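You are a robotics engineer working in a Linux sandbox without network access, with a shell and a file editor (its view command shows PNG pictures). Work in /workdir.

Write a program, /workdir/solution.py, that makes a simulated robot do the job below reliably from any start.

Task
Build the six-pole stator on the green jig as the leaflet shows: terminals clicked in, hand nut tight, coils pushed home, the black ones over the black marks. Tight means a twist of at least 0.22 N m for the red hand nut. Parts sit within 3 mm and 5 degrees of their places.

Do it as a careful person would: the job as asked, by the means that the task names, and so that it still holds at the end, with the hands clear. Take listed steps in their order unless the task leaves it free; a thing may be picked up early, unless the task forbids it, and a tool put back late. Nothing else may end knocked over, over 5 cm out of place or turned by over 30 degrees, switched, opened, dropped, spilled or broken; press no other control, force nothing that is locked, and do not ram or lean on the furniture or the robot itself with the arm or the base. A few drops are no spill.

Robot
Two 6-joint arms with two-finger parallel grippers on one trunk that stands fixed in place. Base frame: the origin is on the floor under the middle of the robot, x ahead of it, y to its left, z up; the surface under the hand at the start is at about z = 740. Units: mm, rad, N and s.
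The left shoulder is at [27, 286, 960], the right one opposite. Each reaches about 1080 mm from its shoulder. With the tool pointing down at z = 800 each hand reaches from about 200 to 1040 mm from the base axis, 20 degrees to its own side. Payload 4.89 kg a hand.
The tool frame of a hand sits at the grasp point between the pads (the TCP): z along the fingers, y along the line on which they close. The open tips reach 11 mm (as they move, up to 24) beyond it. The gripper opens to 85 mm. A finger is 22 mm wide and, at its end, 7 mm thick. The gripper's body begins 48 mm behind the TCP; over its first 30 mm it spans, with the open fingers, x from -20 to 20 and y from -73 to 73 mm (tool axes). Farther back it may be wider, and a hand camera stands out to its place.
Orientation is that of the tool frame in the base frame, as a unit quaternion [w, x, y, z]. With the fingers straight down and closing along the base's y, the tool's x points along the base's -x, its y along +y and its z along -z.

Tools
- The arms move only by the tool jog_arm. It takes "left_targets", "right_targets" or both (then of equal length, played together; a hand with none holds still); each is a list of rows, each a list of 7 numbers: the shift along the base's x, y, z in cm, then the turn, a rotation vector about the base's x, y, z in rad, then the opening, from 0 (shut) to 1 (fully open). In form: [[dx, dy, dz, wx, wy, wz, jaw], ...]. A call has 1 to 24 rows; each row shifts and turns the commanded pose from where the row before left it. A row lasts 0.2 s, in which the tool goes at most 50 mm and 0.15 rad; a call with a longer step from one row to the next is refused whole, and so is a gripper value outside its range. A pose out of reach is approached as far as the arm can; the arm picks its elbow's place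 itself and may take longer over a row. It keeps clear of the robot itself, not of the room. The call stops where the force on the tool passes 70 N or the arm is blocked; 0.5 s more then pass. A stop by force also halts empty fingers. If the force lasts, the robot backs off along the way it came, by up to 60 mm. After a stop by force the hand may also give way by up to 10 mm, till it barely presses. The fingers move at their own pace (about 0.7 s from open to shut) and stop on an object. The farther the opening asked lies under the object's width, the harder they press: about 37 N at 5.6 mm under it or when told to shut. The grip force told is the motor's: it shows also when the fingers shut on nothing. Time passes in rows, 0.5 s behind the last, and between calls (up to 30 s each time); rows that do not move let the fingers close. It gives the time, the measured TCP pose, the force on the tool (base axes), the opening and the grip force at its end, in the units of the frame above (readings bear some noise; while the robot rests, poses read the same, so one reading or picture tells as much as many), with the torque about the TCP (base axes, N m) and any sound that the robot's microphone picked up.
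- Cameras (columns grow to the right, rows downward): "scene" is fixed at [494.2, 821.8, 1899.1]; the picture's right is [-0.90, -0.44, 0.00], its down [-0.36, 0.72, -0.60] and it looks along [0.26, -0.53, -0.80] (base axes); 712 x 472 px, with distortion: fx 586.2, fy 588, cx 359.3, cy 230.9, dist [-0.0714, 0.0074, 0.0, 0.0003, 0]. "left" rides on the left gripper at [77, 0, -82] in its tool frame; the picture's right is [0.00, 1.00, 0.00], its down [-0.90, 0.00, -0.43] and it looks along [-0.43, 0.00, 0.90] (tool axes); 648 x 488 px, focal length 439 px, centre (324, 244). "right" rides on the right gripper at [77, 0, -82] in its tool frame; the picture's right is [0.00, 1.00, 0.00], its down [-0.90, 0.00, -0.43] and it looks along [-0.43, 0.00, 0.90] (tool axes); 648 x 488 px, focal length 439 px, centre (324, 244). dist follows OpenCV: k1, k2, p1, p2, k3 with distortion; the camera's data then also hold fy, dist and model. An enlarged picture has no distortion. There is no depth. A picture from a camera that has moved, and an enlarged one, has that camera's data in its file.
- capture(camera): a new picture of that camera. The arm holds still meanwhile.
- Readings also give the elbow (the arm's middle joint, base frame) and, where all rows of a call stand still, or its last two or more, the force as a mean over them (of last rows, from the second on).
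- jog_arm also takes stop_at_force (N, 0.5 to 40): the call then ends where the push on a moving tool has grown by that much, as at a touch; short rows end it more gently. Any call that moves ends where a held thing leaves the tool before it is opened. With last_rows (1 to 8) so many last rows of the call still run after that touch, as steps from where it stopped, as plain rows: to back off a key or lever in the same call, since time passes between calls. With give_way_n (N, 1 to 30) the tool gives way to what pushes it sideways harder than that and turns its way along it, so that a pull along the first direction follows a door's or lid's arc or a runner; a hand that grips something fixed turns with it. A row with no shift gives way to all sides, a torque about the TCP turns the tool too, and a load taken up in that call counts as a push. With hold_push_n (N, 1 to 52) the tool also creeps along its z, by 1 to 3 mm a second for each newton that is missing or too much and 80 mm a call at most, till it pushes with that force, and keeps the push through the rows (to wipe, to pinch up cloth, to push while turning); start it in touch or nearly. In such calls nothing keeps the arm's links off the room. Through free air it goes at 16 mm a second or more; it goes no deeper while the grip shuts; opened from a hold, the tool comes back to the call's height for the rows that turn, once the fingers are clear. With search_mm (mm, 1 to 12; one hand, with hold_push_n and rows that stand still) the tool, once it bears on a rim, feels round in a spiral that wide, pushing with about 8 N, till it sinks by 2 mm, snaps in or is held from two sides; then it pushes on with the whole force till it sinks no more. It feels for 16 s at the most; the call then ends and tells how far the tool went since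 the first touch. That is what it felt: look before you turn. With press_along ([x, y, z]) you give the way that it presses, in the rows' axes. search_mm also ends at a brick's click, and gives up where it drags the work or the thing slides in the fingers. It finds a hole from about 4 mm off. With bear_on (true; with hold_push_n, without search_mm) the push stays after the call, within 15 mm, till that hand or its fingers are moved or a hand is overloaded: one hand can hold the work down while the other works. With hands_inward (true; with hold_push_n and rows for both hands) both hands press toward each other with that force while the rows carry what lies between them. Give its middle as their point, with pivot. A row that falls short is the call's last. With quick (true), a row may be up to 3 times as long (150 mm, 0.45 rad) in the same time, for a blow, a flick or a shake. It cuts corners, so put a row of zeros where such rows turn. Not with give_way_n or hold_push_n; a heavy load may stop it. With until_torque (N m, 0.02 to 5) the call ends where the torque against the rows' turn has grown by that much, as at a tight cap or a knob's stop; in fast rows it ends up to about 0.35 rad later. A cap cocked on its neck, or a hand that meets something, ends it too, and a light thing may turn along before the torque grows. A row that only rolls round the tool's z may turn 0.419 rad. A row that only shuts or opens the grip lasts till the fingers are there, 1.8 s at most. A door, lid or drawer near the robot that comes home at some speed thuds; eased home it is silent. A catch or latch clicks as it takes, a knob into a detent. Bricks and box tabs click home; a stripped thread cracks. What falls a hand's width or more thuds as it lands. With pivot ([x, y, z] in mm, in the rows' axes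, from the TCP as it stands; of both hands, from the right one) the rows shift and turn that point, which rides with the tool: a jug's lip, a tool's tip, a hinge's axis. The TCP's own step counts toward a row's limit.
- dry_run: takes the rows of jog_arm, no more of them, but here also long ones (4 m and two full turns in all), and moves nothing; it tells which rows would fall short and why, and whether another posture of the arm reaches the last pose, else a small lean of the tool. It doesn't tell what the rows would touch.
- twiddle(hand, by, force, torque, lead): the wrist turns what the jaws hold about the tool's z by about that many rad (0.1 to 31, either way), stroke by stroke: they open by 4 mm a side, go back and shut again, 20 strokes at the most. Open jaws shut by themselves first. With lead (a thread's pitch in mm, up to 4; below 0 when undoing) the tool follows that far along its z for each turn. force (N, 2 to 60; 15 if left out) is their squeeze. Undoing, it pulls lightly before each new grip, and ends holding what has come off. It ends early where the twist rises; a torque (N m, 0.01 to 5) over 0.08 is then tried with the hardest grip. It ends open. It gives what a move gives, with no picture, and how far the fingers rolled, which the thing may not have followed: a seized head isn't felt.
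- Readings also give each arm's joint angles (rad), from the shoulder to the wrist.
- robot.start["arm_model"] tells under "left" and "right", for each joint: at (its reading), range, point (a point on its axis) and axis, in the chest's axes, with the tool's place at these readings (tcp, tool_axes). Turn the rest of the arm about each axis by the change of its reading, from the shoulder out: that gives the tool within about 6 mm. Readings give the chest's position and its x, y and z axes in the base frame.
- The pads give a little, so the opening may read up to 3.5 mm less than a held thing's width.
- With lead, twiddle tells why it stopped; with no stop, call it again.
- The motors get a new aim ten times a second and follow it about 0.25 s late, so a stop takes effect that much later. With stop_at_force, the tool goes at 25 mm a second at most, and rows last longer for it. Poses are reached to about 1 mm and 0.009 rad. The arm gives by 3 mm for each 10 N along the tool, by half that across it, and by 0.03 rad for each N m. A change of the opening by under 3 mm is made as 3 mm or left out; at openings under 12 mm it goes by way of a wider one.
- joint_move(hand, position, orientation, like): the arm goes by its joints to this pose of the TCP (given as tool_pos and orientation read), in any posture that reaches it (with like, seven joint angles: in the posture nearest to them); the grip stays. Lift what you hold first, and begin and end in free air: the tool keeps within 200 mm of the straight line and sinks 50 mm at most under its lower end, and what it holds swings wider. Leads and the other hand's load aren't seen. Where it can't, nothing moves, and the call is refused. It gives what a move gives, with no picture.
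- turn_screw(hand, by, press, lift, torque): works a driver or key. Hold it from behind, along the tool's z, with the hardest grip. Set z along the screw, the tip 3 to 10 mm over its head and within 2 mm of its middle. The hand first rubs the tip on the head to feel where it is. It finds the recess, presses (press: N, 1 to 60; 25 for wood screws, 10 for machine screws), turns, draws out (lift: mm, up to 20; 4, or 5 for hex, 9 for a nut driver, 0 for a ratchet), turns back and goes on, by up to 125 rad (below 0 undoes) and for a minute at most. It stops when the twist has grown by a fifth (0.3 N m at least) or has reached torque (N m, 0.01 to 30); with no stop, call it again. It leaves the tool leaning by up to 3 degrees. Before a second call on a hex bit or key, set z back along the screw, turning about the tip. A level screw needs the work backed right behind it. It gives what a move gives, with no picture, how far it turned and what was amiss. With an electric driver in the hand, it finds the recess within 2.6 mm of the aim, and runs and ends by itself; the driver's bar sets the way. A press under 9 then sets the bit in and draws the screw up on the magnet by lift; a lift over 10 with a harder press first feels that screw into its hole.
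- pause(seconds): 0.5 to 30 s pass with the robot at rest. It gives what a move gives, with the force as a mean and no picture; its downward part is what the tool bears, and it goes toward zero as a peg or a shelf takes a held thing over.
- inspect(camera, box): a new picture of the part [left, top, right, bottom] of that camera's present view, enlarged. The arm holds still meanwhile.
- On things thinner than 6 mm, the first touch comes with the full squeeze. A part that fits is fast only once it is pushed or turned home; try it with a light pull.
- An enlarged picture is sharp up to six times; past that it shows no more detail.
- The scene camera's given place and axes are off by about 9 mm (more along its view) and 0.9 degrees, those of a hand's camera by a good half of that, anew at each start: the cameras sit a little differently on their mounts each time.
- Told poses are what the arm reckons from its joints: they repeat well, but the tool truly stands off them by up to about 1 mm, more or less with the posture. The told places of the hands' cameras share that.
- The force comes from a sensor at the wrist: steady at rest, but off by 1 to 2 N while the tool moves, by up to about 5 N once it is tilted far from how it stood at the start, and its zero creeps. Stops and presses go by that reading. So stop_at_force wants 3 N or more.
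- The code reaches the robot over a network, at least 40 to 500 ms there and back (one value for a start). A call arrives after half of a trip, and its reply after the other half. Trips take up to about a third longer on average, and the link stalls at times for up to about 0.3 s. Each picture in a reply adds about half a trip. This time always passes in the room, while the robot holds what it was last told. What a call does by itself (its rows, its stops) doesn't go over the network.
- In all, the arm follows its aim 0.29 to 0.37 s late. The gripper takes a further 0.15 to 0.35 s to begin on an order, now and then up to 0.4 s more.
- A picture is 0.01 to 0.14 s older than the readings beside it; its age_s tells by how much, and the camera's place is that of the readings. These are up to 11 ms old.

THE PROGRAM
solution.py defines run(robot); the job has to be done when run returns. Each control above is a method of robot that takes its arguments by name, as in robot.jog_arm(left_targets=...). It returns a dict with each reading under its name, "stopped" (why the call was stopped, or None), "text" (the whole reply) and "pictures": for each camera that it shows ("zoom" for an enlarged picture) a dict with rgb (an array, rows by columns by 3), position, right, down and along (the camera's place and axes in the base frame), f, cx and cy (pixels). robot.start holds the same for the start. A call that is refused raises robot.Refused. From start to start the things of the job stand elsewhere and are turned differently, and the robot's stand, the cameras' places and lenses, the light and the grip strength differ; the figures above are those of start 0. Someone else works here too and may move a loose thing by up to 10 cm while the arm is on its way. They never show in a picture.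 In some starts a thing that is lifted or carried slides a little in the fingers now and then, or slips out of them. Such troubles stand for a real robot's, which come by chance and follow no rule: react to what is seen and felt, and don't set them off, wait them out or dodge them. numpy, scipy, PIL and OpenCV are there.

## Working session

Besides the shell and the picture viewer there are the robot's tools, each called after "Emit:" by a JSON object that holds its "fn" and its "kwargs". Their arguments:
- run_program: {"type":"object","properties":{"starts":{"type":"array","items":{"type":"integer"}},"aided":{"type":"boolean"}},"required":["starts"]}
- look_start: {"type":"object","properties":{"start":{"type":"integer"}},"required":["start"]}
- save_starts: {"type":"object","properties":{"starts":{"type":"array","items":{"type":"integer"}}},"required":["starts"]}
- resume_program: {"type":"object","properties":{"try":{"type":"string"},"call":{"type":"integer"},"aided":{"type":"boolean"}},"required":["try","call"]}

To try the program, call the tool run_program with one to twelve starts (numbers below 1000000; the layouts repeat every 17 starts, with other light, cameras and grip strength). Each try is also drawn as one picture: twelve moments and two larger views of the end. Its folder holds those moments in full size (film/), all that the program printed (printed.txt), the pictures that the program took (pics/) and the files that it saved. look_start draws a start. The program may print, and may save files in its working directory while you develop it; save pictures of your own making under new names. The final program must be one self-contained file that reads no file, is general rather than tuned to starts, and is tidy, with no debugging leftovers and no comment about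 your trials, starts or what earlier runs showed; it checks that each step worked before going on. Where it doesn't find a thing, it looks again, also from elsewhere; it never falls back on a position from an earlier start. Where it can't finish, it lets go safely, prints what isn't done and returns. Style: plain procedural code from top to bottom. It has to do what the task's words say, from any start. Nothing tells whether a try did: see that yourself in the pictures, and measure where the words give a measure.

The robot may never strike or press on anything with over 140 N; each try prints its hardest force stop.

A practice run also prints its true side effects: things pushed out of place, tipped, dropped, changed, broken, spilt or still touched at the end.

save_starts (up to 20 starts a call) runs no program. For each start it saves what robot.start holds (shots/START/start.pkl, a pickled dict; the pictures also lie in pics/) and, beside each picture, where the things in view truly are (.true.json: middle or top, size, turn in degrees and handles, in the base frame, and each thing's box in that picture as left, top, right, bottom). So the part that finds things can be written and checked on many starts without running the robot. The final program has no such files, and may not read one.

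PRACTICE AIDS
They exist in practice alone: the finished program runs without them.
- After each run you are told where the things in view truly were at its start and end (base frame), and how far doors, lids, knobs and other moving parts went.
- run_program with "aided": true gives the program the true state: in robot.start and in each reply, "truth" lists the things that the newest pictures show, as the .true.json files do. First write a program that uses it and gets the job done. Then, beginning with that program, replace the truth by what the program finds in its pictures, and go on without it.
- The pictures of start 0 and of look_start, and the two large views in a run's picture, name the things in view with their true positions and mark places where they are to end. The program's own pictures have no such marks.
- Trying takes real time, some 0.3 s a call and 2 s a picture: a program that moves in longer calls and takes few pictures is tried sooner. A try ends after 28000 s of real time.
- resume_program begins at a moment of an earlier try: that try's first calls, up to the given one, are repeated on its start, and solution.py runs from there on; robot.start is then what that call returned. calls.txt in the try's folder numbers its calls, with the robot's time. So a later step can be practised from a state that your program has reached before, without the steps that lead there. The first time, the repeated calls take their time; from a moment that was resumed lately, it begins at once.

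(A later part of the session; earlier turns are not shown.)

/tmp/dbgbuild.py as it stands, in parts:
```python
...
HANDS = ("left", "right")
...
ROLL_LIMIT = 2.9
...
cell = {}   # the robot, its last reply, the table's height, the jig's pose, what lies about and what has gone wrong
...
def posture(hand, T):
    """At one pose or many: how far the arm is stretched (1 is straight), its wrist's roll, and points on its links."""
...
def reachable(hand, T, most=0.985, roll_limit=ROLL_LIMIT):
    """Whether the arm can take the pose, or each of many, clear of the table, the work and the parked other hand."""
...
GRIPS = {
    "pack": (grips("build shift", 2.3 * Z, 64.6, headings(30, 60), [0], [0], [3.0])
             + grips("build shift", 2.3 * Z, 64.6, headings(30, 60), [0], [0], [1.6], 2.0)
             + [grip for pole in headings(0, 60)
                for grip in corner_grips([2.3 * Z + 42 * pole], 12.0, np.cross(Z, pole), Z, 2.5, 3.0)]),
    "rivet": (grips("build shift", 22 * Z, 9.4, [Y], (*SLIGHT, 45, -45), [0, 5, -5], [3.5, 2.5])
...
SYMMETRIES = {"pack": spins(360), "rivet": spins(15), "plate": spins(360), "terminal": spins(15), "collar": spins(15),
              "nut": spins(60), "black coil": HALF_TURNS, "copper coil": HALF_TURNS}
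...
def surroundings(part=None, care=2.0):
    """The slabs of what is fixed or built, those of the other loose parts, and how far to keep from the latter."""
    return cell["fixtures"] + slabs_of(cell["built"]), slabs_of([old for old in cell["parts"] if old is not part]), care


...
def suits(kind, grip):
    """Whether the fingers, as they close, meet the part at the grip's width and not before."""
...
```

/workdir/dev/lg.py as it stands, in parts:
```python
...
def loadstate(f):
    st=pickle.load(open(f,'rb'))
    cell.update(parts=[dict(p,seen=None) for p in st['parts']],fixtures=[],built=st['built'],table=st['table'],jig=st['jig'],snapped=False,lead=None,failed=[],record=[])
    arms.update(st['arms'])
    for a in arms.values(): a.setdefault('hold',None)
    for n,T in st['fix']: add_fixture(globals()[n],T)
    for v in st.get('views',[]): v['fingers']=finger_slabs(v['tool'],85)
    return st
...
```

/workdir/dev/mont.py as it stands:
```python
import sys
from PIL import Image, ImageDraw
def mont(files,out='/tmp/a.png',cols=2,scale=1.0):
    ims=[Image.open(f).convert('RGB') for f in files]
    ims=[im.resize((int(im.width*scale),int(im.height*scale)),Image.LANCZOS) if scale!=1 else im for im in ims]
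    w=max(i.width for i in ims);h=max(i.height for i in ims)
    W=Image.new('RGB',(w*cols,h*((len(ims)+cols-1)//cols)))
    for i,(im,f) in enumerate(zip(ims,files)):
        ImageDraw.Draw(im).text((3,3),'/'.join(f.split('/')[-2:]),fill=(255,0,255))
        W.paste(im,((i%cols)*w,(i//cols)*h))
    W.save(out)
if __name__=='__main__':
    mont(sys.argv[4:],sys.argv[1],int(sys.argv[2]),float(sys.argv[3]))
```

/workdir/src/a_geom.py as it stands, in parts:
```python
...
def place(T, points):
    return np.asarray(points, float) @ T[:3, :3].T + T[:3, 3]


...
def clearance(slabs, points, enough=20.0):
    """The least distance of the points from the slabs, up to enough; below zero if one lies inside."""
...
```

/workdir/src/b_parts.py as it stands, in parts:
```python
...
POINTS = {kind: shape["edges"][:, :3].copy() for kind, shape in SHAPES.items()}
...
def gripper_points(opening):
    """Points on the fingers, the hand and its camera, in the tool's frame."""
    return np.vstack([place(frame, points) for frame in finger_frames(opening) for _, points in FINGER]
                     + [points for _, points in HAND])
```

```bash
cd /workdir && cat src/g_plan.py; grep fixture runs/056_start127/trace.txt; cat dev/lg.py; cat dev/t_pl.py; f=$(ls runs/056_start127/pics/*_right.png runs/056_start127/pics/*_left.png | sort -V | tail -2); z=$(ls runs/056_start127/pics/*_zoom.png | sort -V | tail -2); python3 dev/mont.py /tmp/a.png 2 0.8 $f $z
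```

```text
# ----------------------------------------------------------------------------
# Choosing how to hold a part. A grip is the tool's pose in the part's frame.
# ----------------------------------------------------------------------------

def grips(uses, point, width, axes, approaches, asides, depths, cost=0.0):
    """Grips that close along the axes. Approach 0 comes from above; the tips pass the point by a depth."""
    family = []
    for axis in axes:
        for angle in approaches:
            along = turn(angle * DEG * axis) @ (-Z if abs(axis[2]) < 0.5 else -X)
            across = np.cross(axis, along)
            for aside in asides:
                for rank, depth in enumerate(depths):
                    tcp = point + aside * across + (depth - tip_reach(width - 2)) * along
                    family.append(dict(uses=uses, G=pose(tcp, np.array([across, axis, along]).T), width=width,
                                       cost=cost + abs(aside) / 8 + rank / 2))
    return family


def corner_grips(points, width, axis, up, depth, cost):
    """Slanted grips that pinch a low thing at these points with the pads' lowest corners."""
    family = []
    angles = (10, -10, 25, -25, 40, -40, 50, -50, 58, -58, 65, -65)
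    for point, side, angle in itertools.product(points, (1, -1), angles):
        along = turn(angle * DEG * axis) @ -up
        across = np.cross(side * axis, along)
        tcp = point - depth * up + 11 * np.sign(across @ up) * across - tip_reach(width - 2) * along
        family.append(dict(uses="shift", G=pose(tcp, np.array([across, side * axis, along]).T), width=width, cost=cost))
    return family


def headings(first, step):
    return [heading(a * DEG) for a in range(first, 360, step)]


def spins(step):
    return np.array([spin(a * DEG) for a in range(0, 360, step)])


ALL_ROUND, SLIGHT, SIDEWAYS = range(0, 360, 15), (0, 15, -15, 30, -30), range(45, 316, 15)
RIVET_UP = RESTS["rivet"][1][0]
COIL_GRIPS = (grips("build shift", 0 * Z, 26.9, [Y], SLIGHT, [0], [4, -2])
              + grips("shift", 0 * Z, 26.9, [Y], ALL_ROUND, [0, 8, -8, 15, -15], [2, -5], 0.5)
              + grips("shift", 0 * Z, 20.0, [X], ALL_ROUND, [0, 8, -8, 16, -16], [2, -3, -7], 0.5)
              + grips("shift", 0 * Z, 29.0, [Z], ALL_ROUND, [0, 8, -8, 15, -15], [2, -4], 1.0))
GRIPS = {
    "pack": (grips("build shift", 2.3 * Z, 64.6, headings(30, 60), [0], [0], [3.0])
             + grips("build shift", 2.3 * Z, 64.6, headings(30, 60), [0], [0], [1.6], 2.0)
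             + [grip for pole in headings(0, 60)
                for grip in corner_grips([2.3 * Z + 42 * pole], 12.0, np.cross(Z, pole), Z, 2.5, 3.0)]),
    "rivet": (grips("build shift", 22 * Z, 9.4, [Y], (*SLIGHT, 45, -45), [0, 5, -5], [3.5, 2.5])
              + grips("take", 22 * Z, 9.4, [Y], [0], [0], [3.5])
              + grips("give", 12 * Z, 5.0, [Y], (81.5, -81.5), [7, -7], [2.6, 2.0])
              + grips("shift", 9 * Z, 5.0, [Y], (81.5, -81.5), [0, 6, -6], [2.2], 1.0)
              + grips("shift", 22 * Z, 9.4, [Y], (81.5, -81.5), [0, 8, -8], [3.5], 1.0)
              + grips("shift", 12 * Z, 24.0, [Z, -Z], (0, 15, 30), [0, 7, -7], [2.0], 2.5)
              + corner_grips([6 * Z, 14 * Z], 5.0, Y, RIVET_UP, 2.0, 1.5)
              + corner_grips([22 * Z], 9.4, Y, RIVET_UP, 3.7, 1.5)),
    "plate": (grips("build shift", 3 * Z, 55.0, headings(0, 15), [0], [0], [2.2])
              + grips("shift", 3 * Z, 55.0, headings(0, 30), SLIGHT[1:], [7, -7], [1.2], 1.0)
              + corner_grips([3 * Z], 55.0, X, Z, 2.0, 2.0)),
    "terminal": (grips("build take", 15 * Z, 8.8, [Y], [0], [0], [4.0])
                 + grips("give", -1.8 * Z, 8.8, [Y], (90, -90), [0], [3.6, 2.8])
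                 + grips("shift", 12 * Z, 8.8, [Y], SIDEWAYS, [0, 8, -8, 14, -14], [3.6, 2.4])
                 + grips("shift", 9.5 * Z, 19.0, [Z, -Z], (0, 15, 30), [0, 7.5, -7.5], [3.0, 2.0], 1.5)
                 + corner_grips([7 * Z, 12 * Z, 17 * Z], 8.8, Y, X, 3.5, 1.0)
                 + corner_grips([9.5 * Z], 19.0, Z, X, 3.5, 2.0)),
    "collar": (grips("build shift", 14 * Z, 32.0, [Y], SLIGHT, [0], [4, 1])
               + grips("shift", 10 * Z, 32.0, [Y], ALL_ROUND, [0, 8, -8], [4, 1], 0.5)),
    "nut": (grips("build shift", 14 * Z, 35.4, [heading(30 * DEG)], [0], [0], [4, 1])
            + grips("shift", 14 * Z, 35.4, [heading(30 * DEG)], ALL_ROUND, [0, 5, -5], [5, 2], 0.5)
            + grips("shift", 14 * Z, 37.0, [X], ALL_ROUND, [0, 5, -5], [5, 2], 0.5)
            + grips("shift", 14 * Z, 14.0, [Z, -Z], (0, 15, 30, 45), [0, 5, -5], [-11.5], 1.5)),
    "black coil": COIL_GRIPS,
    "copper coil": COIL_GRIPS,
}

# The turns that leave a part as it was.
HALF_TURNS = np.array([np.eye(4)] + [pose(R=turn(math.pi * axis)) for axis in (X, Y, Z)])
SYMMETRIES = {"pack": spins(360), "rivet": spins(15), "plate": spins(360), "terminal": spins(15), "collar": spins(15),
              "nut": spins(60), "black coil": HALF_TURNS, "copper coil": HALF_TURNS}

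# The sides up, best first, with which a part may be set down to be gripped anew.
SET_DOWN = {"pack": [Z], "rivet": [RIVET_UP], "plate": [Z], "terminal": [X], "collar": [Z, X], "nut": [Z, Y, -Z],
            "black coil": [Z, Y, X], "copper coil": [Z, Y, X]}
HOVER = 30.0


def grips_for(kind, use):
    return sorted((grip for grip in GRIPS[kind] if use in grip["uses"]), key=lambda grip: grip["cost"])


def surroundings(part=None, care=2.0):
    """The slabs of what is fixed or built, those of the other loose parts, and how far to keep from the latter."""
    return cell["fixtures"] + slabs_of(cell["built"]), slabs_of([old for old in cell["parts"] if old is not part]), care


def room_among(around, points):
    """By how much the points keep clear of the surroundings; zero or less if they don't."""
    fixed, loose, care = around
    room = clearance(fixed, points, 6.0) - 0.5 if points[:, 2].min() > cell["table"] + 0.4 else 0.0
    return room and min(room, clearance(loose, points, 8.0) - care)


def swept(points, back):
    """The points at several places on the way back, and on the way up from there."""
    shifts = (0.15 * back, 0.35 * back, 0.65 * back, back, back + 20 * Z, back + 45 * Z)
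    return np.vstack([points + by for by in shifts])


def comes_free(points, back):
    """Whether a part with these points can be drawn back this way without catching on the work."""
    return clearance(work_slabs(), swept(points, back), 1.0) > min(-1.0, clearance(work_slabs(), points) - 0.5)


def access(kind, grip, T, around, taking):
    """An opening and a way back with which the gripper gets to and from a part at this pose, and their cost; or None.

    The way is straight up. To take a part, it may also run along the tool or level, away from the jig.
    """
    tool, width, body = T @ grip["G"], grip["width"], place(T, POINTS[kind][::4])
    outward = unit((place(T, MIDDLES[kind]) - cell["jig"][:3, 3]) * [1, 1, 0])
    backs = [HOVER * Z] + [-45 * tool[:3, 2], 35 * outward + 3 * Z] * taking
    shut_room = room_among(around, place(tool, gripper_points(width - 2)))
    for opening, narrow in ((min(FULL_OPENING, width + 13), 0.0), (width + 6, 0.7)) if shut_room > 0 else ():
        wide = place(tool, gripper_points(opening))
        for rank, back in enumerate(backs) if room_among(around, wide) > 0 else ():
            points = np.vstack([wide, swept(wide, back)])
            room = min(shut_room, room_among(around, points))
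            if (room > 0 and clearance(SHAPES[kind]["slabs"], place(inverse(T), points), 1.0) > 0.3
                    and (not taking or comes_free(body, back))):
                return dict(opening=opening, back=back, cost=max(0.0, 3 - room) / 3 + narrow + 0.3 * rank)
    return None


def suits(kind, grip):
    """Whether the fingers, as they close, meet the part at the grip's width and not before."""
    if "suits" not in grip:
        gaps = [clearance(SHAPES[kind]["slabs"], place(grip["G"], gripper_points(grip["width"] + by)), 1.0)
                for by in (1, -3)]
        grip["suits"] = gaps[0] > -0.3 and gaps[1] < 0.3
    return grip["suits"]


def tried_in_vain(tools):
    """For each of the tool's poses, how often one much like it has failed in this step."""
    places, axes = tools[..., :3, 3], tools[..., :3, 1]
    return sum((np.linalg.norm(places - T[:3, 3], axis=-1) < 6) & (np.abs(axes @ T[:3, 1]) > 0.95)
               for T in cell["failed"])


def best_hold(hand, kind, grip, poses, around, most, taking=False, bound=99.0):
    """The hand's best hold, by this grip, on a part at one of these poses, leaning under most degrees; or None."""
    tools = poses @ grip["G"]
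    tilt = np.arccos(np.clip(-tools[:, 2, 2], -1, 1)) / DEG
    stretch, roll, _ = posture(hand, tools)
    failures = tried_in_vain(tools)
    costs = tilt / 15 + np.abs(roll) / 6 + np.maximum(stretch - 0.95, 0) * 25 + 3 * failures
    possible = reachable(hand, tools, 0.985 if taking else 0.972, ROLL_LIMIT - 0.1)
    possible &= (tilt < most) & (failures * taking < 3)
    best = None
    for k in np.argsort(costs):
        if costs[k] > (best["cost"] if best else bound) - 0.2:
            break
        hold = possible[k] and access(kind, grip, poses[k], around, taking)
        if hold and (best is None or hold["cost"] + costs[k] < best["cost"]):
            best = dict(hold, hand=hand, kind=kind, grip=grip, T=poses[k], cost=hold["cost"] + costs[k])
    return best


def best_move(part, use, targets, around):
    """The best pair of holds that takes the part from where it is to one of the target poses, or None."""
    kind, most, best, least = part["kind"], 50 if use == "build" else 67, None, 99.0
    for grip, hand in itertools.product(grips_for(kind, use), HANDS):
        cost = grip["cost"] + 0.4 * (hand != "left")
        if cost < least and suits(kind, grip):
            start = best_hold(hand, kind, grip, part["T"] @ SYMMETRIES[kind], around, most, True, least - cost)
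            end = start and best_hold(hand, kind, grip, targets, around, most, False, least - cost - start["cost"])
            if end and cost + start["cost"] + end["cost"] < least:
                best, least = (start, end), cost + start["cost"] + end["cost"]
    return best


def release_poses(step):
    return cell["jig"] @ step["seat"] @ pose(step["way"] * step["release"]) @ SYMMETRIES[step["kind"]]


def meeting_pose(giver, give, take):
    """Where a part is held for the handover: ahead of the robot, with both tools leaning down toward it."""
    a, b = give["G"][:3, 2], take["G"][:3, 2]
    up, leftward = -unit(a + b), unit(a - b) * (1 if giver == "right" else -1)
    return pose((cell["jig"][0, 3] - 170, 0, cell["table"] + 75), np.array([np.cross(leftward, up), leftward, up]))


def best_handover(part, targets, around):
    """Holds for one hand to pick the part up, and for the other to take it over and to seat it; or None."""
    kind, poses, options = part["kind"], part["T"] @ SYMMETRIES[part["kind"]], []
    for giver in HANDS:
        for take in grips_for(kind, "take"):
            end = best_hold(other(giver), kind, take, targets, around, 10)
            for give in grips_for(kind, "give") if end else ():
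                start = suits(kind, give) and best_hold(giver, kind, give, poses, around, 25, True)
                meeting = meeting_pose(giver, give, take)
                for turned_take in (take["G"], spin(math.pi) @ take["G"]) if start else ():
                    if reachable(giver, meeting @ give["G"]) and reachable(other(giver), meeting @ turned_take):
                        camera_below = (meeting @ turned_take)[2, 0] < 0
                        cost = give["cost"] + start["cost"] + end["cost"] + 2 * camera_below + (giver == "left")
                        options.append((cost, start, dict(T=meeting, grip=dict(take, G=turned_take)), end))
    return min(options, key=lambda option: option[0])[1:] if options else None


def free_spot(part):
    """A clear spot of the table, before the jig, that both hands reach."""
    fixed, loose, _ = surroundings(part)
    spots = [beside_jig(x, y) for x in (-150, -180, -210) for y in range(-240, 121, 30)]
    spots = [spot for spot in spots if all(reachable(hand, pose(spot + 20 * Z, DOWN), 0.93) for hand in HANDS)]
    return max(spots, key=lambda spot: clearance(fixed + loose, spot[None] + 8 * Z, 85.0) - 0.05 * abs(spot[1]))


def set_down_poses(kind, up, spot):
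    return np.concatenate([resting(kind, up, a * DEG, spot + 0.8 * Z) @ SYMMETRIES[kind] for a in range(0, 360, 30)])


def best_shift(part, around, sides):
    """Holds that set the part down at a free spot, with the first of these sides up that can be; or None."""
    kind, spot = part["kind"], free_spot(part)
    for up in sides:
        holds = best_move(part, "shift", set_down_poses(kind, up, spot), around)
        if holds:
            return holds
    return None


def pushing_pose(points, way, R, opening):
    """The pose, turned thus, that has the shut fingertips, or one of the open ones, low and just behind the points."""
    tips = gripper_points(opening)
    tips = tips[(tips[:, 2] > tip_reach(opening) - 16) & (tips[:, 1] > -20)] @ R.T
    rise = points[:, 2].min() + 2.0 - tips[:, 2].min()
    low = tips[tips[:, 2] + rise < max(points[:, 2].mean() + 2, points[:, 2].min() + 5)]
    shift = (points.mean(0) - low.mean(0)) * [1, 1, 0] + rise * Z
    return pose(shift + way * ((points @ way).min() - ((low + shift) @ way).max() - 2), R)


def pushing_turns():
    """The tool's tilt in degrees and its turn, for each way in which it may be held to push."""
    leans = [(0, toward) for toward in range(0, 90, 15)]
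    leans += itertools.product((10, 22, 35, 47, 55, 63, 69), range(0, 360, 30))
    return [(tilt, turn(toward * DEG * Z) @ turn(tilt * DEG * Y) @ DOWN @ turn(roll * DEG * Z))
            for tilt, toward in leans for roll in range(0, 360, 90)]


def handiness(points, walls):
    """How good a place this is for a part with these points: in the open, and within easy reach."""
    stretch = min(posture(hand, pose(points.mean(0) + 20 * Z, DOWN))[0] for hand in HANDS)
    return clearance(walls, swept(points, HOVER * Z), 25.0) / 4 - 60 * max(0.0, stretch - 0.95)


def pushes(part, way, around):
    """Each push this way that has room and would move the part; those that bring it to a handy place cost least."""
    points = place(part["T"], BODIES[part["kind"]])
    walls = [piece for piece in around[0] if top_of(piece) > points[:, 2].min() + 3]
    touch, outward = min(-1.0, clearance(walls, points) - 0.5), np.cross(way, Z)
    outward *= np.sign(outward @ (points.mean(0) - cell["jig"][:3, 3]))
    lengths = list(itertools.takewhile(lambda d: clearance(walls, points + way * (d - 2) + Z, 1.0) > touch,
                                       range(0, 45, 4)))
    gains = {length: handiness(points + way * (length - 2), walls) for length in lengths}
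    for (tilt, R), opening in itertools.product(pushing_turns(), (0.0, FULL_OPENING)) if len(lengths) > 3 else ():
        behind = pushing_pose(points, way, R, opening)
        for T in (behind, shifted(behind, 4 * outward), shifted(behind, 8 * outward)):
            body = place(T, gripper_points(opening))
            length = max(itertools.takewhile(lambda d: room_among(around, body + d * way) > 0.3, lengths), default=0)
            if length >= 12:
                met = hidden(finger_slabs(shifted(T, length * way), opening), points, points.mean(0) + 1e4 * way).mean()
                cost = tilt / 15 + opening / 100 - gains[length] - length / 20 - 5 * met + 3 * tried_in_vain(T)
                if met > 0.2:
                    yield dict(T=T, push=length * way, opening=opening, back=-45 * T[:3, 2], cost=cost)


def best_nudge(part):
    """How to push a part that can't be gripped where it lies; or None."""
    around = surroundings(part, 0.0)
    options = [push for way in headings(0, 15) for push in pushes(part, way, around)]
    for push in sorted(options, key=lambda push: push["cost"]):
        T, back = push["T"], push["back"]
        hands = [hand for hand in HANDS if reachable(hand, np.array([T, shifted(T, push["push"])])).all()]
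        body = place(T, gripper_points(push["opening"]))
        if (hands and all(room_among(around, swept(body + by, back)) > 0 for by in (0, push["push"]))
                and clearance(slabs_of([part]), np.vstack([body, swept(body, back)]), 1.0) > 0.3):
            return dict(push, hand=hands[0])
    return None


def plan(part, step):
    """What to do with the part ("build", "shift" or "nudge") and how; or None twice."""
    targets = release_poses(step)
    for around in (surroundings(part), surroundings(part, -3.0)):
        holds = best_move(part, "build", targets, around) or best_handover(part, targets, around)
        if holds:
            return "build", holds
        holds = best_shift(part, around, SET_DOWN[part["kind"]])
        if holds:
            return "shift", holds
    push = best_nudge(part)
    return push and "nudge", push
 fixture JIG [771.05  98.95 781.09] r[  0.   0. -90.]
 fixture LEAFLET [993.42  99.42 741.34] r[-0.  0. -0.]
 fixture RACK [875.73 -51.11 740.55] r[-0.  -0.   0.1]
 fixture RACK [931.04 184.06 741.13] r[ 0.  -0.  -0.1]
 fixture WALL [1196.05   98.95  741.09] r[0. 0. 0.]
 fixture PEDESTAL [771.07 428.82 741.09] r[0. 0. 0.]
 fixture PEDESTAL [741.06 284.25 741.09] r[0. 0. 0.]
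 fixture PEDESTAL [891.11 344.31 741.09] r[0. 0. 0.]
 fixture PEDESTAL [ 807.08 -262.51  741.09] r[0. 0. 0.]
import sys,pickle,glob,time
sys.path.insert(0,'/workdir')
for f in sorted(glob.glob('/workdir/src/[a-y]_*.py')): exec(open(f).read())
from PIL import Image
def loadlog(s):
    d=pickle.load(open(f'/workdir/runs/00{7 if s<9 else 8}_start{s}/log.pkl','rb'))
    for v in d['survey']:
        v['T']=v['tool']@CAMERA_MOUNT@d['mount'][v['hand']]; v['fingers']=finger_slabs(v['tool'],85)
    d['things']={t['name']:t for t in d['truth']}
    return d
def overlay(view,items,k=1,cover=()):
    im=cv2.resize(np.ascontiguousarray(view['rgb']),None,fx=k,fy=k,interpolation=cv2.INTER_CUBIC)
    for shape,T in items:
        P,_=visible_edges(view,shape,T,cover)
        for u,v in (project(view,place(T,P))[0]+0.5)*k-0.5: cv2.circle(im,(int(u*16),int(v*16)),12,(255,0,255),-1,cv2.LINE_AA,4)
    return im
def grid(ims,out,cols=2,scale=1):
    if scale!=1: ims=[cv2.resize(i,None,fx=scale,fy=scale,interpolation=cv2.INTER_AREA) for i in ims]
    h=max(i.shape[0] for i in ims);w=max(i.shape[1] for i in ims)
    W=np.zeros((h*((len(ims)+cols-1)//cols),w*cols,3),np.uint8)
    for n,i in enumerate(ims): W[n//cols*h:n//cols*h+i.shape[0],n%cols*w:n%cols*w+i.shape[1]]=i
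    Image.fromarray(W).save(out)
def loadstate(f):
    st=pickle.load(open(f,'rb'))
    cell.update(parts=[dict(p,seen=None) for p in st['parts']],fixtures=[],built=st['built'],table=st['table'],jig=st['jig'],snapped=False,lead=None,failed=[],record=[])
    arms.update(st['arms'])
    for a in arms.values(): a.setdefault('hold',None)
    for n,T in st['fix']: add_fixture(globals()[n],T)
    for v in st.get('views',[]): v['fingers']=finger_slabs(v['tool'],85)
    return st
import json
def viewof(run,n,opening,st,hand="left"):
    f=[f for f in sorted(glob.glob(f'/workdir/runs/{run}/pics/*.png'),key=lambda f:int(f.split('/')[-1].split('_')[0])) if not f.split('/')[-1].startswith('000')][n]
    p=json.load(open(f[:-3]+'json')); axes=Rotation.from_matrix(np.array([p['right'],p['down'],p['along']]).T).as_matrix()
    tool=pose(np.array(p['position'])+arms[hand]['shift'],axes)@inverse(CAMERA_MOUNT)
    return dict(rgb=np.array(Image.open(f).convert('RGB')),f=p['f'],centre=np.array([p['cx'],p['cy']])-0.5,hand=hand,tool=tool,T=camera_pose(hand,tool),fingers=finger_slabs(tool,opening),id=n,file=f)
__name__='x'; exec(open('/workdir/dev/t_samples.py').read())
for f in sys.argv[1:]:
    st=loadstate(f); part=st['part']; cell['failed']=st['failed']; step=[x for x in steps()[len(cell['built']):] if x['kind']==part['kind']][0]
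    t=time.time(); use,how=plan(part,step); print(f,use,describe(use,how),f'{time.time()-t:.0f}s')
```

View /tmp/a.png

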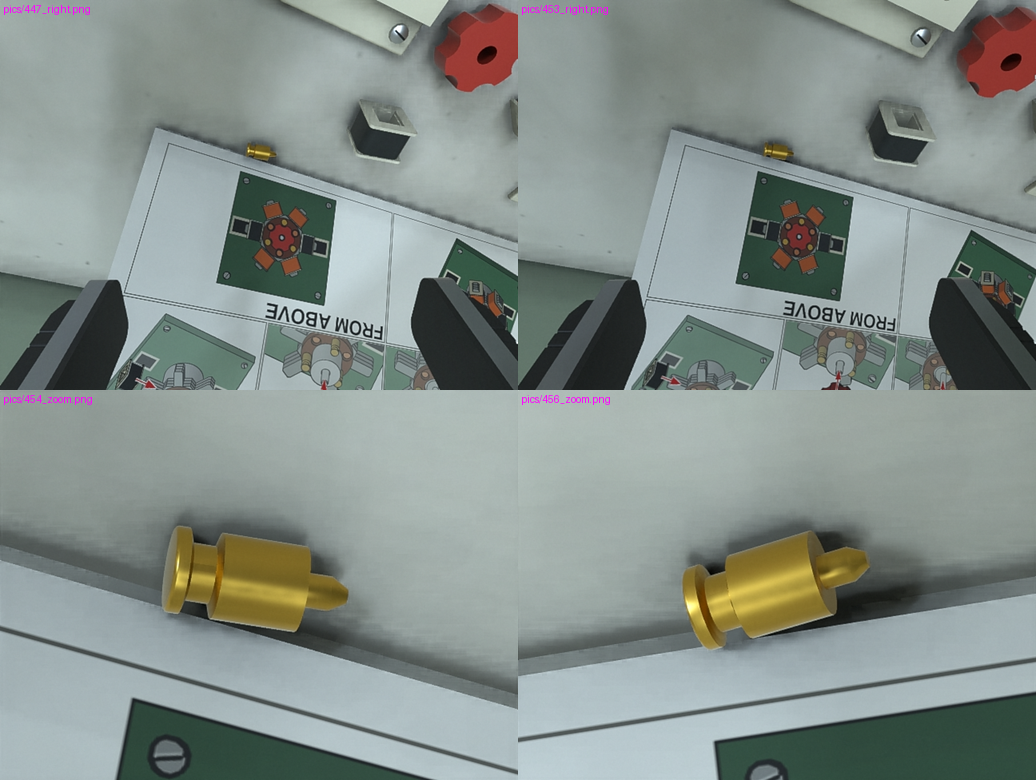

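```bash
cd /workdir && grep -n -i -B1 -A7 "LEAFLET =" src/b_parts.py; grep -n -A22 "^def finger_slabs\|^def gripper_points\|^def tip_reach" src/*.py | cut -d- -f3- | cut -c1-130 | head -70; grep -n -A14 "^def clearance\|^def slab(" src/a_geom.py; cat > /tmp/t.py <<'E'
exec(open('/workdir/dev/lg.py').read())
st=loadstate('/workdir/runs/056_start127/pl/0337.pkl'); part=st['part']
around=surroundings(part,-3.0)
print(part['T'].round(2)); print('part clearance',clearance(around[0],place(part['T'],POINTS['terminal'])))
res=[]
for grip in GRIPS['terminal']:
    if not suits('terminal',grip): continue
    for S in SYMMETRIES['terminal']:
        T=part['T']@S; tool=T@grip['G']
        tilt=math.degrees(math.acos(np.clip(-tool[2,2],-1,1)))
        if tilt>67: continue
        p=place(tool,gripper_points(grip['width']-2)); w=place(tool,gripper_points(grip['width']+6))
        hands=[h for h in HANDS if reachable(h,tool,0.985,ROLL_LIMIT-0.1)]
        res.append((min(clearance(around[0],p,6.0),clearance(around[0],w,6.0)),p[:,2].min()-cell['table'],tilt,grip['width'],grip['cost'],hands,[round(float(posture(h,tool)[0]),3) for h in HANDS]))
res=[r for r in res if r[1]>0.4]
res.sort(key=lambda r:-r[0])
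for r in res[:14]: print(np.round(r[:5],1),r[5],r[6])
print('reachable')
for r in [r for r in res if r[5]][:8]: print(np.round(r[:5],1),r[5],r[6])
E
python3 /tmp/t.py
```

```text
src/b_parts.py:145:def tip_reach(opening):
    """How far the fingertips lie beyond the TCP at this opening."""
    return math.sqrt(57.15 ** 2 - (opening / 2 - 5.9) ** 2) - 32.9


def finger_frames(opening):
    return [spin(a) @ pose((0, opening / 2, tip_reach(opening))) for a in (0, math.pi)]


src/b_parts.py:154:def finger_slabs(T, opening):
    slabs = [piece for piece, _ in FINGER]
    return [piece for frame in finger_frames(opening) for piece in moved_slabs(slabs, T @ frame)]


@functools.lru_cache(maxsize=256)
src/b_parts.py:160:def gripper_points(opening):
    """Points on the fingers, the hand and its camera, in the tool's frame."""
    return np.vstack([place(frame, points) for frame in finger_frames(opening) for _, points in FINGER]
                     + [points for _, points in HAND])
130:def slab(outline, z0, z1, holes=()):
131-    """A solid as a map of the distance from its outline, between two heights."""
132-    corner = outline.min(0) - 12
133-    mask = np.zeros(np.ceil((outline.max(0) + 12 - corner) / GRID).astype(int)[::-1], np.uint8)
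134-    for value, line in [(1, outline)] + [(0, hole) for hole in holes]:
135-        cv2.fillPoly(mask, [np.round((line - corner) / GRID * 16).astype(np.int32)], value, shift=4)
136-    distance = (cv2.distanceTransform(1 - mask, cv2.DIST_L2, 5) - cv2.distanceTransform(mask, cv2.DIST_L2, 5)) * GRID
137-    low, high = np.r_[outline.min(0), z0], np.r_[outline.max(0), z1]
138-    return dict(map=distance, corner=corner, low=low, high=high, back=np.eye(4),
139-                middle=(low + high) / 2, radius=np.linalg.norm(high - low) / 2)
140-
141-
142-def moved_slabs(slabs, T):
143-    back = inverse(T)
144-    return [dict(piece, back=piece["back"] @ back, middle=place(T, piece["middle"])) for piece in slabs]
--
201:def clearance(slabs, points, enough=20.0):
202-    """The least distance of the points from the slabs, up to enough; below zero if one lies inside."""
203-    least = enough
204-    points = np.ascontiguousarray(points.T)
205-    low, high = points.min(1), points.max(1)
206-    for piece in slabs:
207-        if math.dist(piece["middle"], np.minimum(np.maximum(piece["middle"], low), high)) > piece["radius"] + least:
208-            continue
209-        local = piece["back"][:3, :3] @ points + piece["back"][:3, 3:]
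210-        beyond = np.maximum(piece["low"][:, None] - local, local - piece["high"][:, None])
211-        near = beyond.max(0) < least
212-        if near.any():
213-            across, along = outline_distance(piece, local[0, near], local[1, near]), beyond[2, near]
214-            outside = np.hypot(np.maximum(across, 0), np.maximum(along, 0))
215-            least = min(least, (outside + np.minimum(np.maximum(across, along), 0)).min())
[[-0.0000e+00 -9.9000e-01  1.7000e-01  9.8561e+02]
 [ 0.0000e+00 -1.7000e-01 -9.9000e-01 -3.6500e+01]
 [ 1.0000e+00 -0.0000e+00 -0.0000e+00  7.4549e+02]
 [ 0.0000e+00  0.0000e+00  0.0000e+00  1.0000e+00]]
part clearance 0.7058280869912087
[ 1.3  0.9 65.  19.   2. ] [] [1.002, 0.906]
[ 0.9  1.  65.  19.   2. ] [] [1.002, 0.907]
[ 0.7  0.9 10.  19.   2. ] [] [1.176, 1.138]
[ 0.7  1.9  5.  19.   2. ] [] [1.154, 1.111]
[ 0.7  1.9  2.  19.   2. ] [] [1.121, 1.071]
[ 0.5  0.9 58.  19.   2. ] [] [0.994, 0.903]
[ 0.5  1.4  0.  19.   2.4] [] [1.131, 1.083]
[ 0.5  1.4  0.  19.   2.4] [] [1.131, 1.083]
[ 0.5  1.4  0.  19.   2.4] [] [1.131, 1.083]
[ 0.4  2.6  5.  19.   2. ] [] [1.155, 1.112]
[ 0.1  2.4  0.  19.   2.9] [] [1.131, 1.083]
[ 0.1  2.4  0.  19.   2.9] [] [1.131, 1.083]
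[ 0.1  2.4  0.  19.   2.9] [] [1.131, 1.083]
[ 0.  1. 10. 19.  2.] [] [1.177, 1.139]
reachable
[-3.7  0.5 45.  19.   2.9] ['right'] [0.998, 0.915]
[-3.7  0.5 45.  19.   2.9] ['right'] [0.998, 0.915]
[-3.7  0.5 45.  19.   2.9] ['right'] [0.998, 0.915]
[-4.3  1.  43.  19.   2. ] ['right'] [1.001, 0.919]
[-6.2  0.9 40.  19.   2. ] ['right'] [1.006, 0.927]
[-6.2  1.4 35.  19.   2. ] ['right'] [1.015, 0.939]
[-6.9  1.  40.  19.   2. ] ['right'] [1.007, 0.928]
[-7.1  1.  35.  19.   2. ] ['right'] [1.016, 0.94]
```

```bash
cd /workdir; wc -l src/*.py; cat dev/mk.sh; cat dev/t_pl.py; cat /tmp/t.py; ls runs | tail -15
```

```text
   250 src/a_geom.py
   163 src/b_parts.py
   179 src/c_fit.py
   240 src/d_arm.py
   118 src/e_survey.py
   555 src/f_find.py
   306 src/g_plan.py
   197 src/h_handle.py
   381 src/i_build.py
  2389 total
#!/bin/bash
cd /workdir; cat src/[a-y]_*.py "$@" > solution.py; python3 -c "import solution"
__name__='x'; exec(open('/workdir/dev/t_samples.py').read())
for f in sys.argv[1:]:
    st=loadstate(f); part=st['part']; cell['failed']=st['failed']; step=[x for x in steps()[len(cell['built']):] if x['kind']==part['kind']][0]
    t=time.time(); use,how=plan(part,step); print(f,use,describe(use,how),f'{time.time()-t:.0f}s')
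exec(open('/workdir/dev/lg.py').read())
st=loadstate('/workdir/runs/056_start127/pl/0337.pkl'); part=st['part']
around=surroundings(part,-3.0)
print(part['T'].round(2)); print('part clearance',clearance(around[0],place(part['T'],POINTS['terminal'])))
res=[]
for grip in GRIPS['terminal']:
    if not suits('terminal',grip): continue
    for S in SYMMETRIES['terminal']:
        T=part['T']@S; tool=T@grip['G']
        tilt=math.degrees(math.acos(np.clip(-tool[2,2],-1,1)))
        if tilt>67: continue
        p=place(tool,gripper_points(grip['width']-2)); w=place(tool,gripper_points(grip['width']+6))
        hands=[h for h in HANDS if reachable(h,tool,0.985,ROLL_LIMIT-0.1)]
        res.append((min(clearance(around[0],p,6.0),clearance(around[0],w,6.0)),p[:,2].min()-cell['table'],tilt,grip['width'],grip['cost'],hands,[round(float(posture(h,tool)[0]),3) for h in HANDS]))
res=[r for r in res if r[1]>0.4]
res.sort(key=lambda r:-r[0])
for r in res[:14]: print(np.round(r[:5],1),r[5],r[6])
print('reachable')
for r in [r for r in res if r[5]][:8]: print(np.round(r[:5],1),r[5],r[6])
055_start102
055_start110
055_start78
055_start87
055_start94
056_start110
056_start120
056_start121
056_start122
056_start123
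056_start124
056_start125
056_start126
056_start127
056_start94
```

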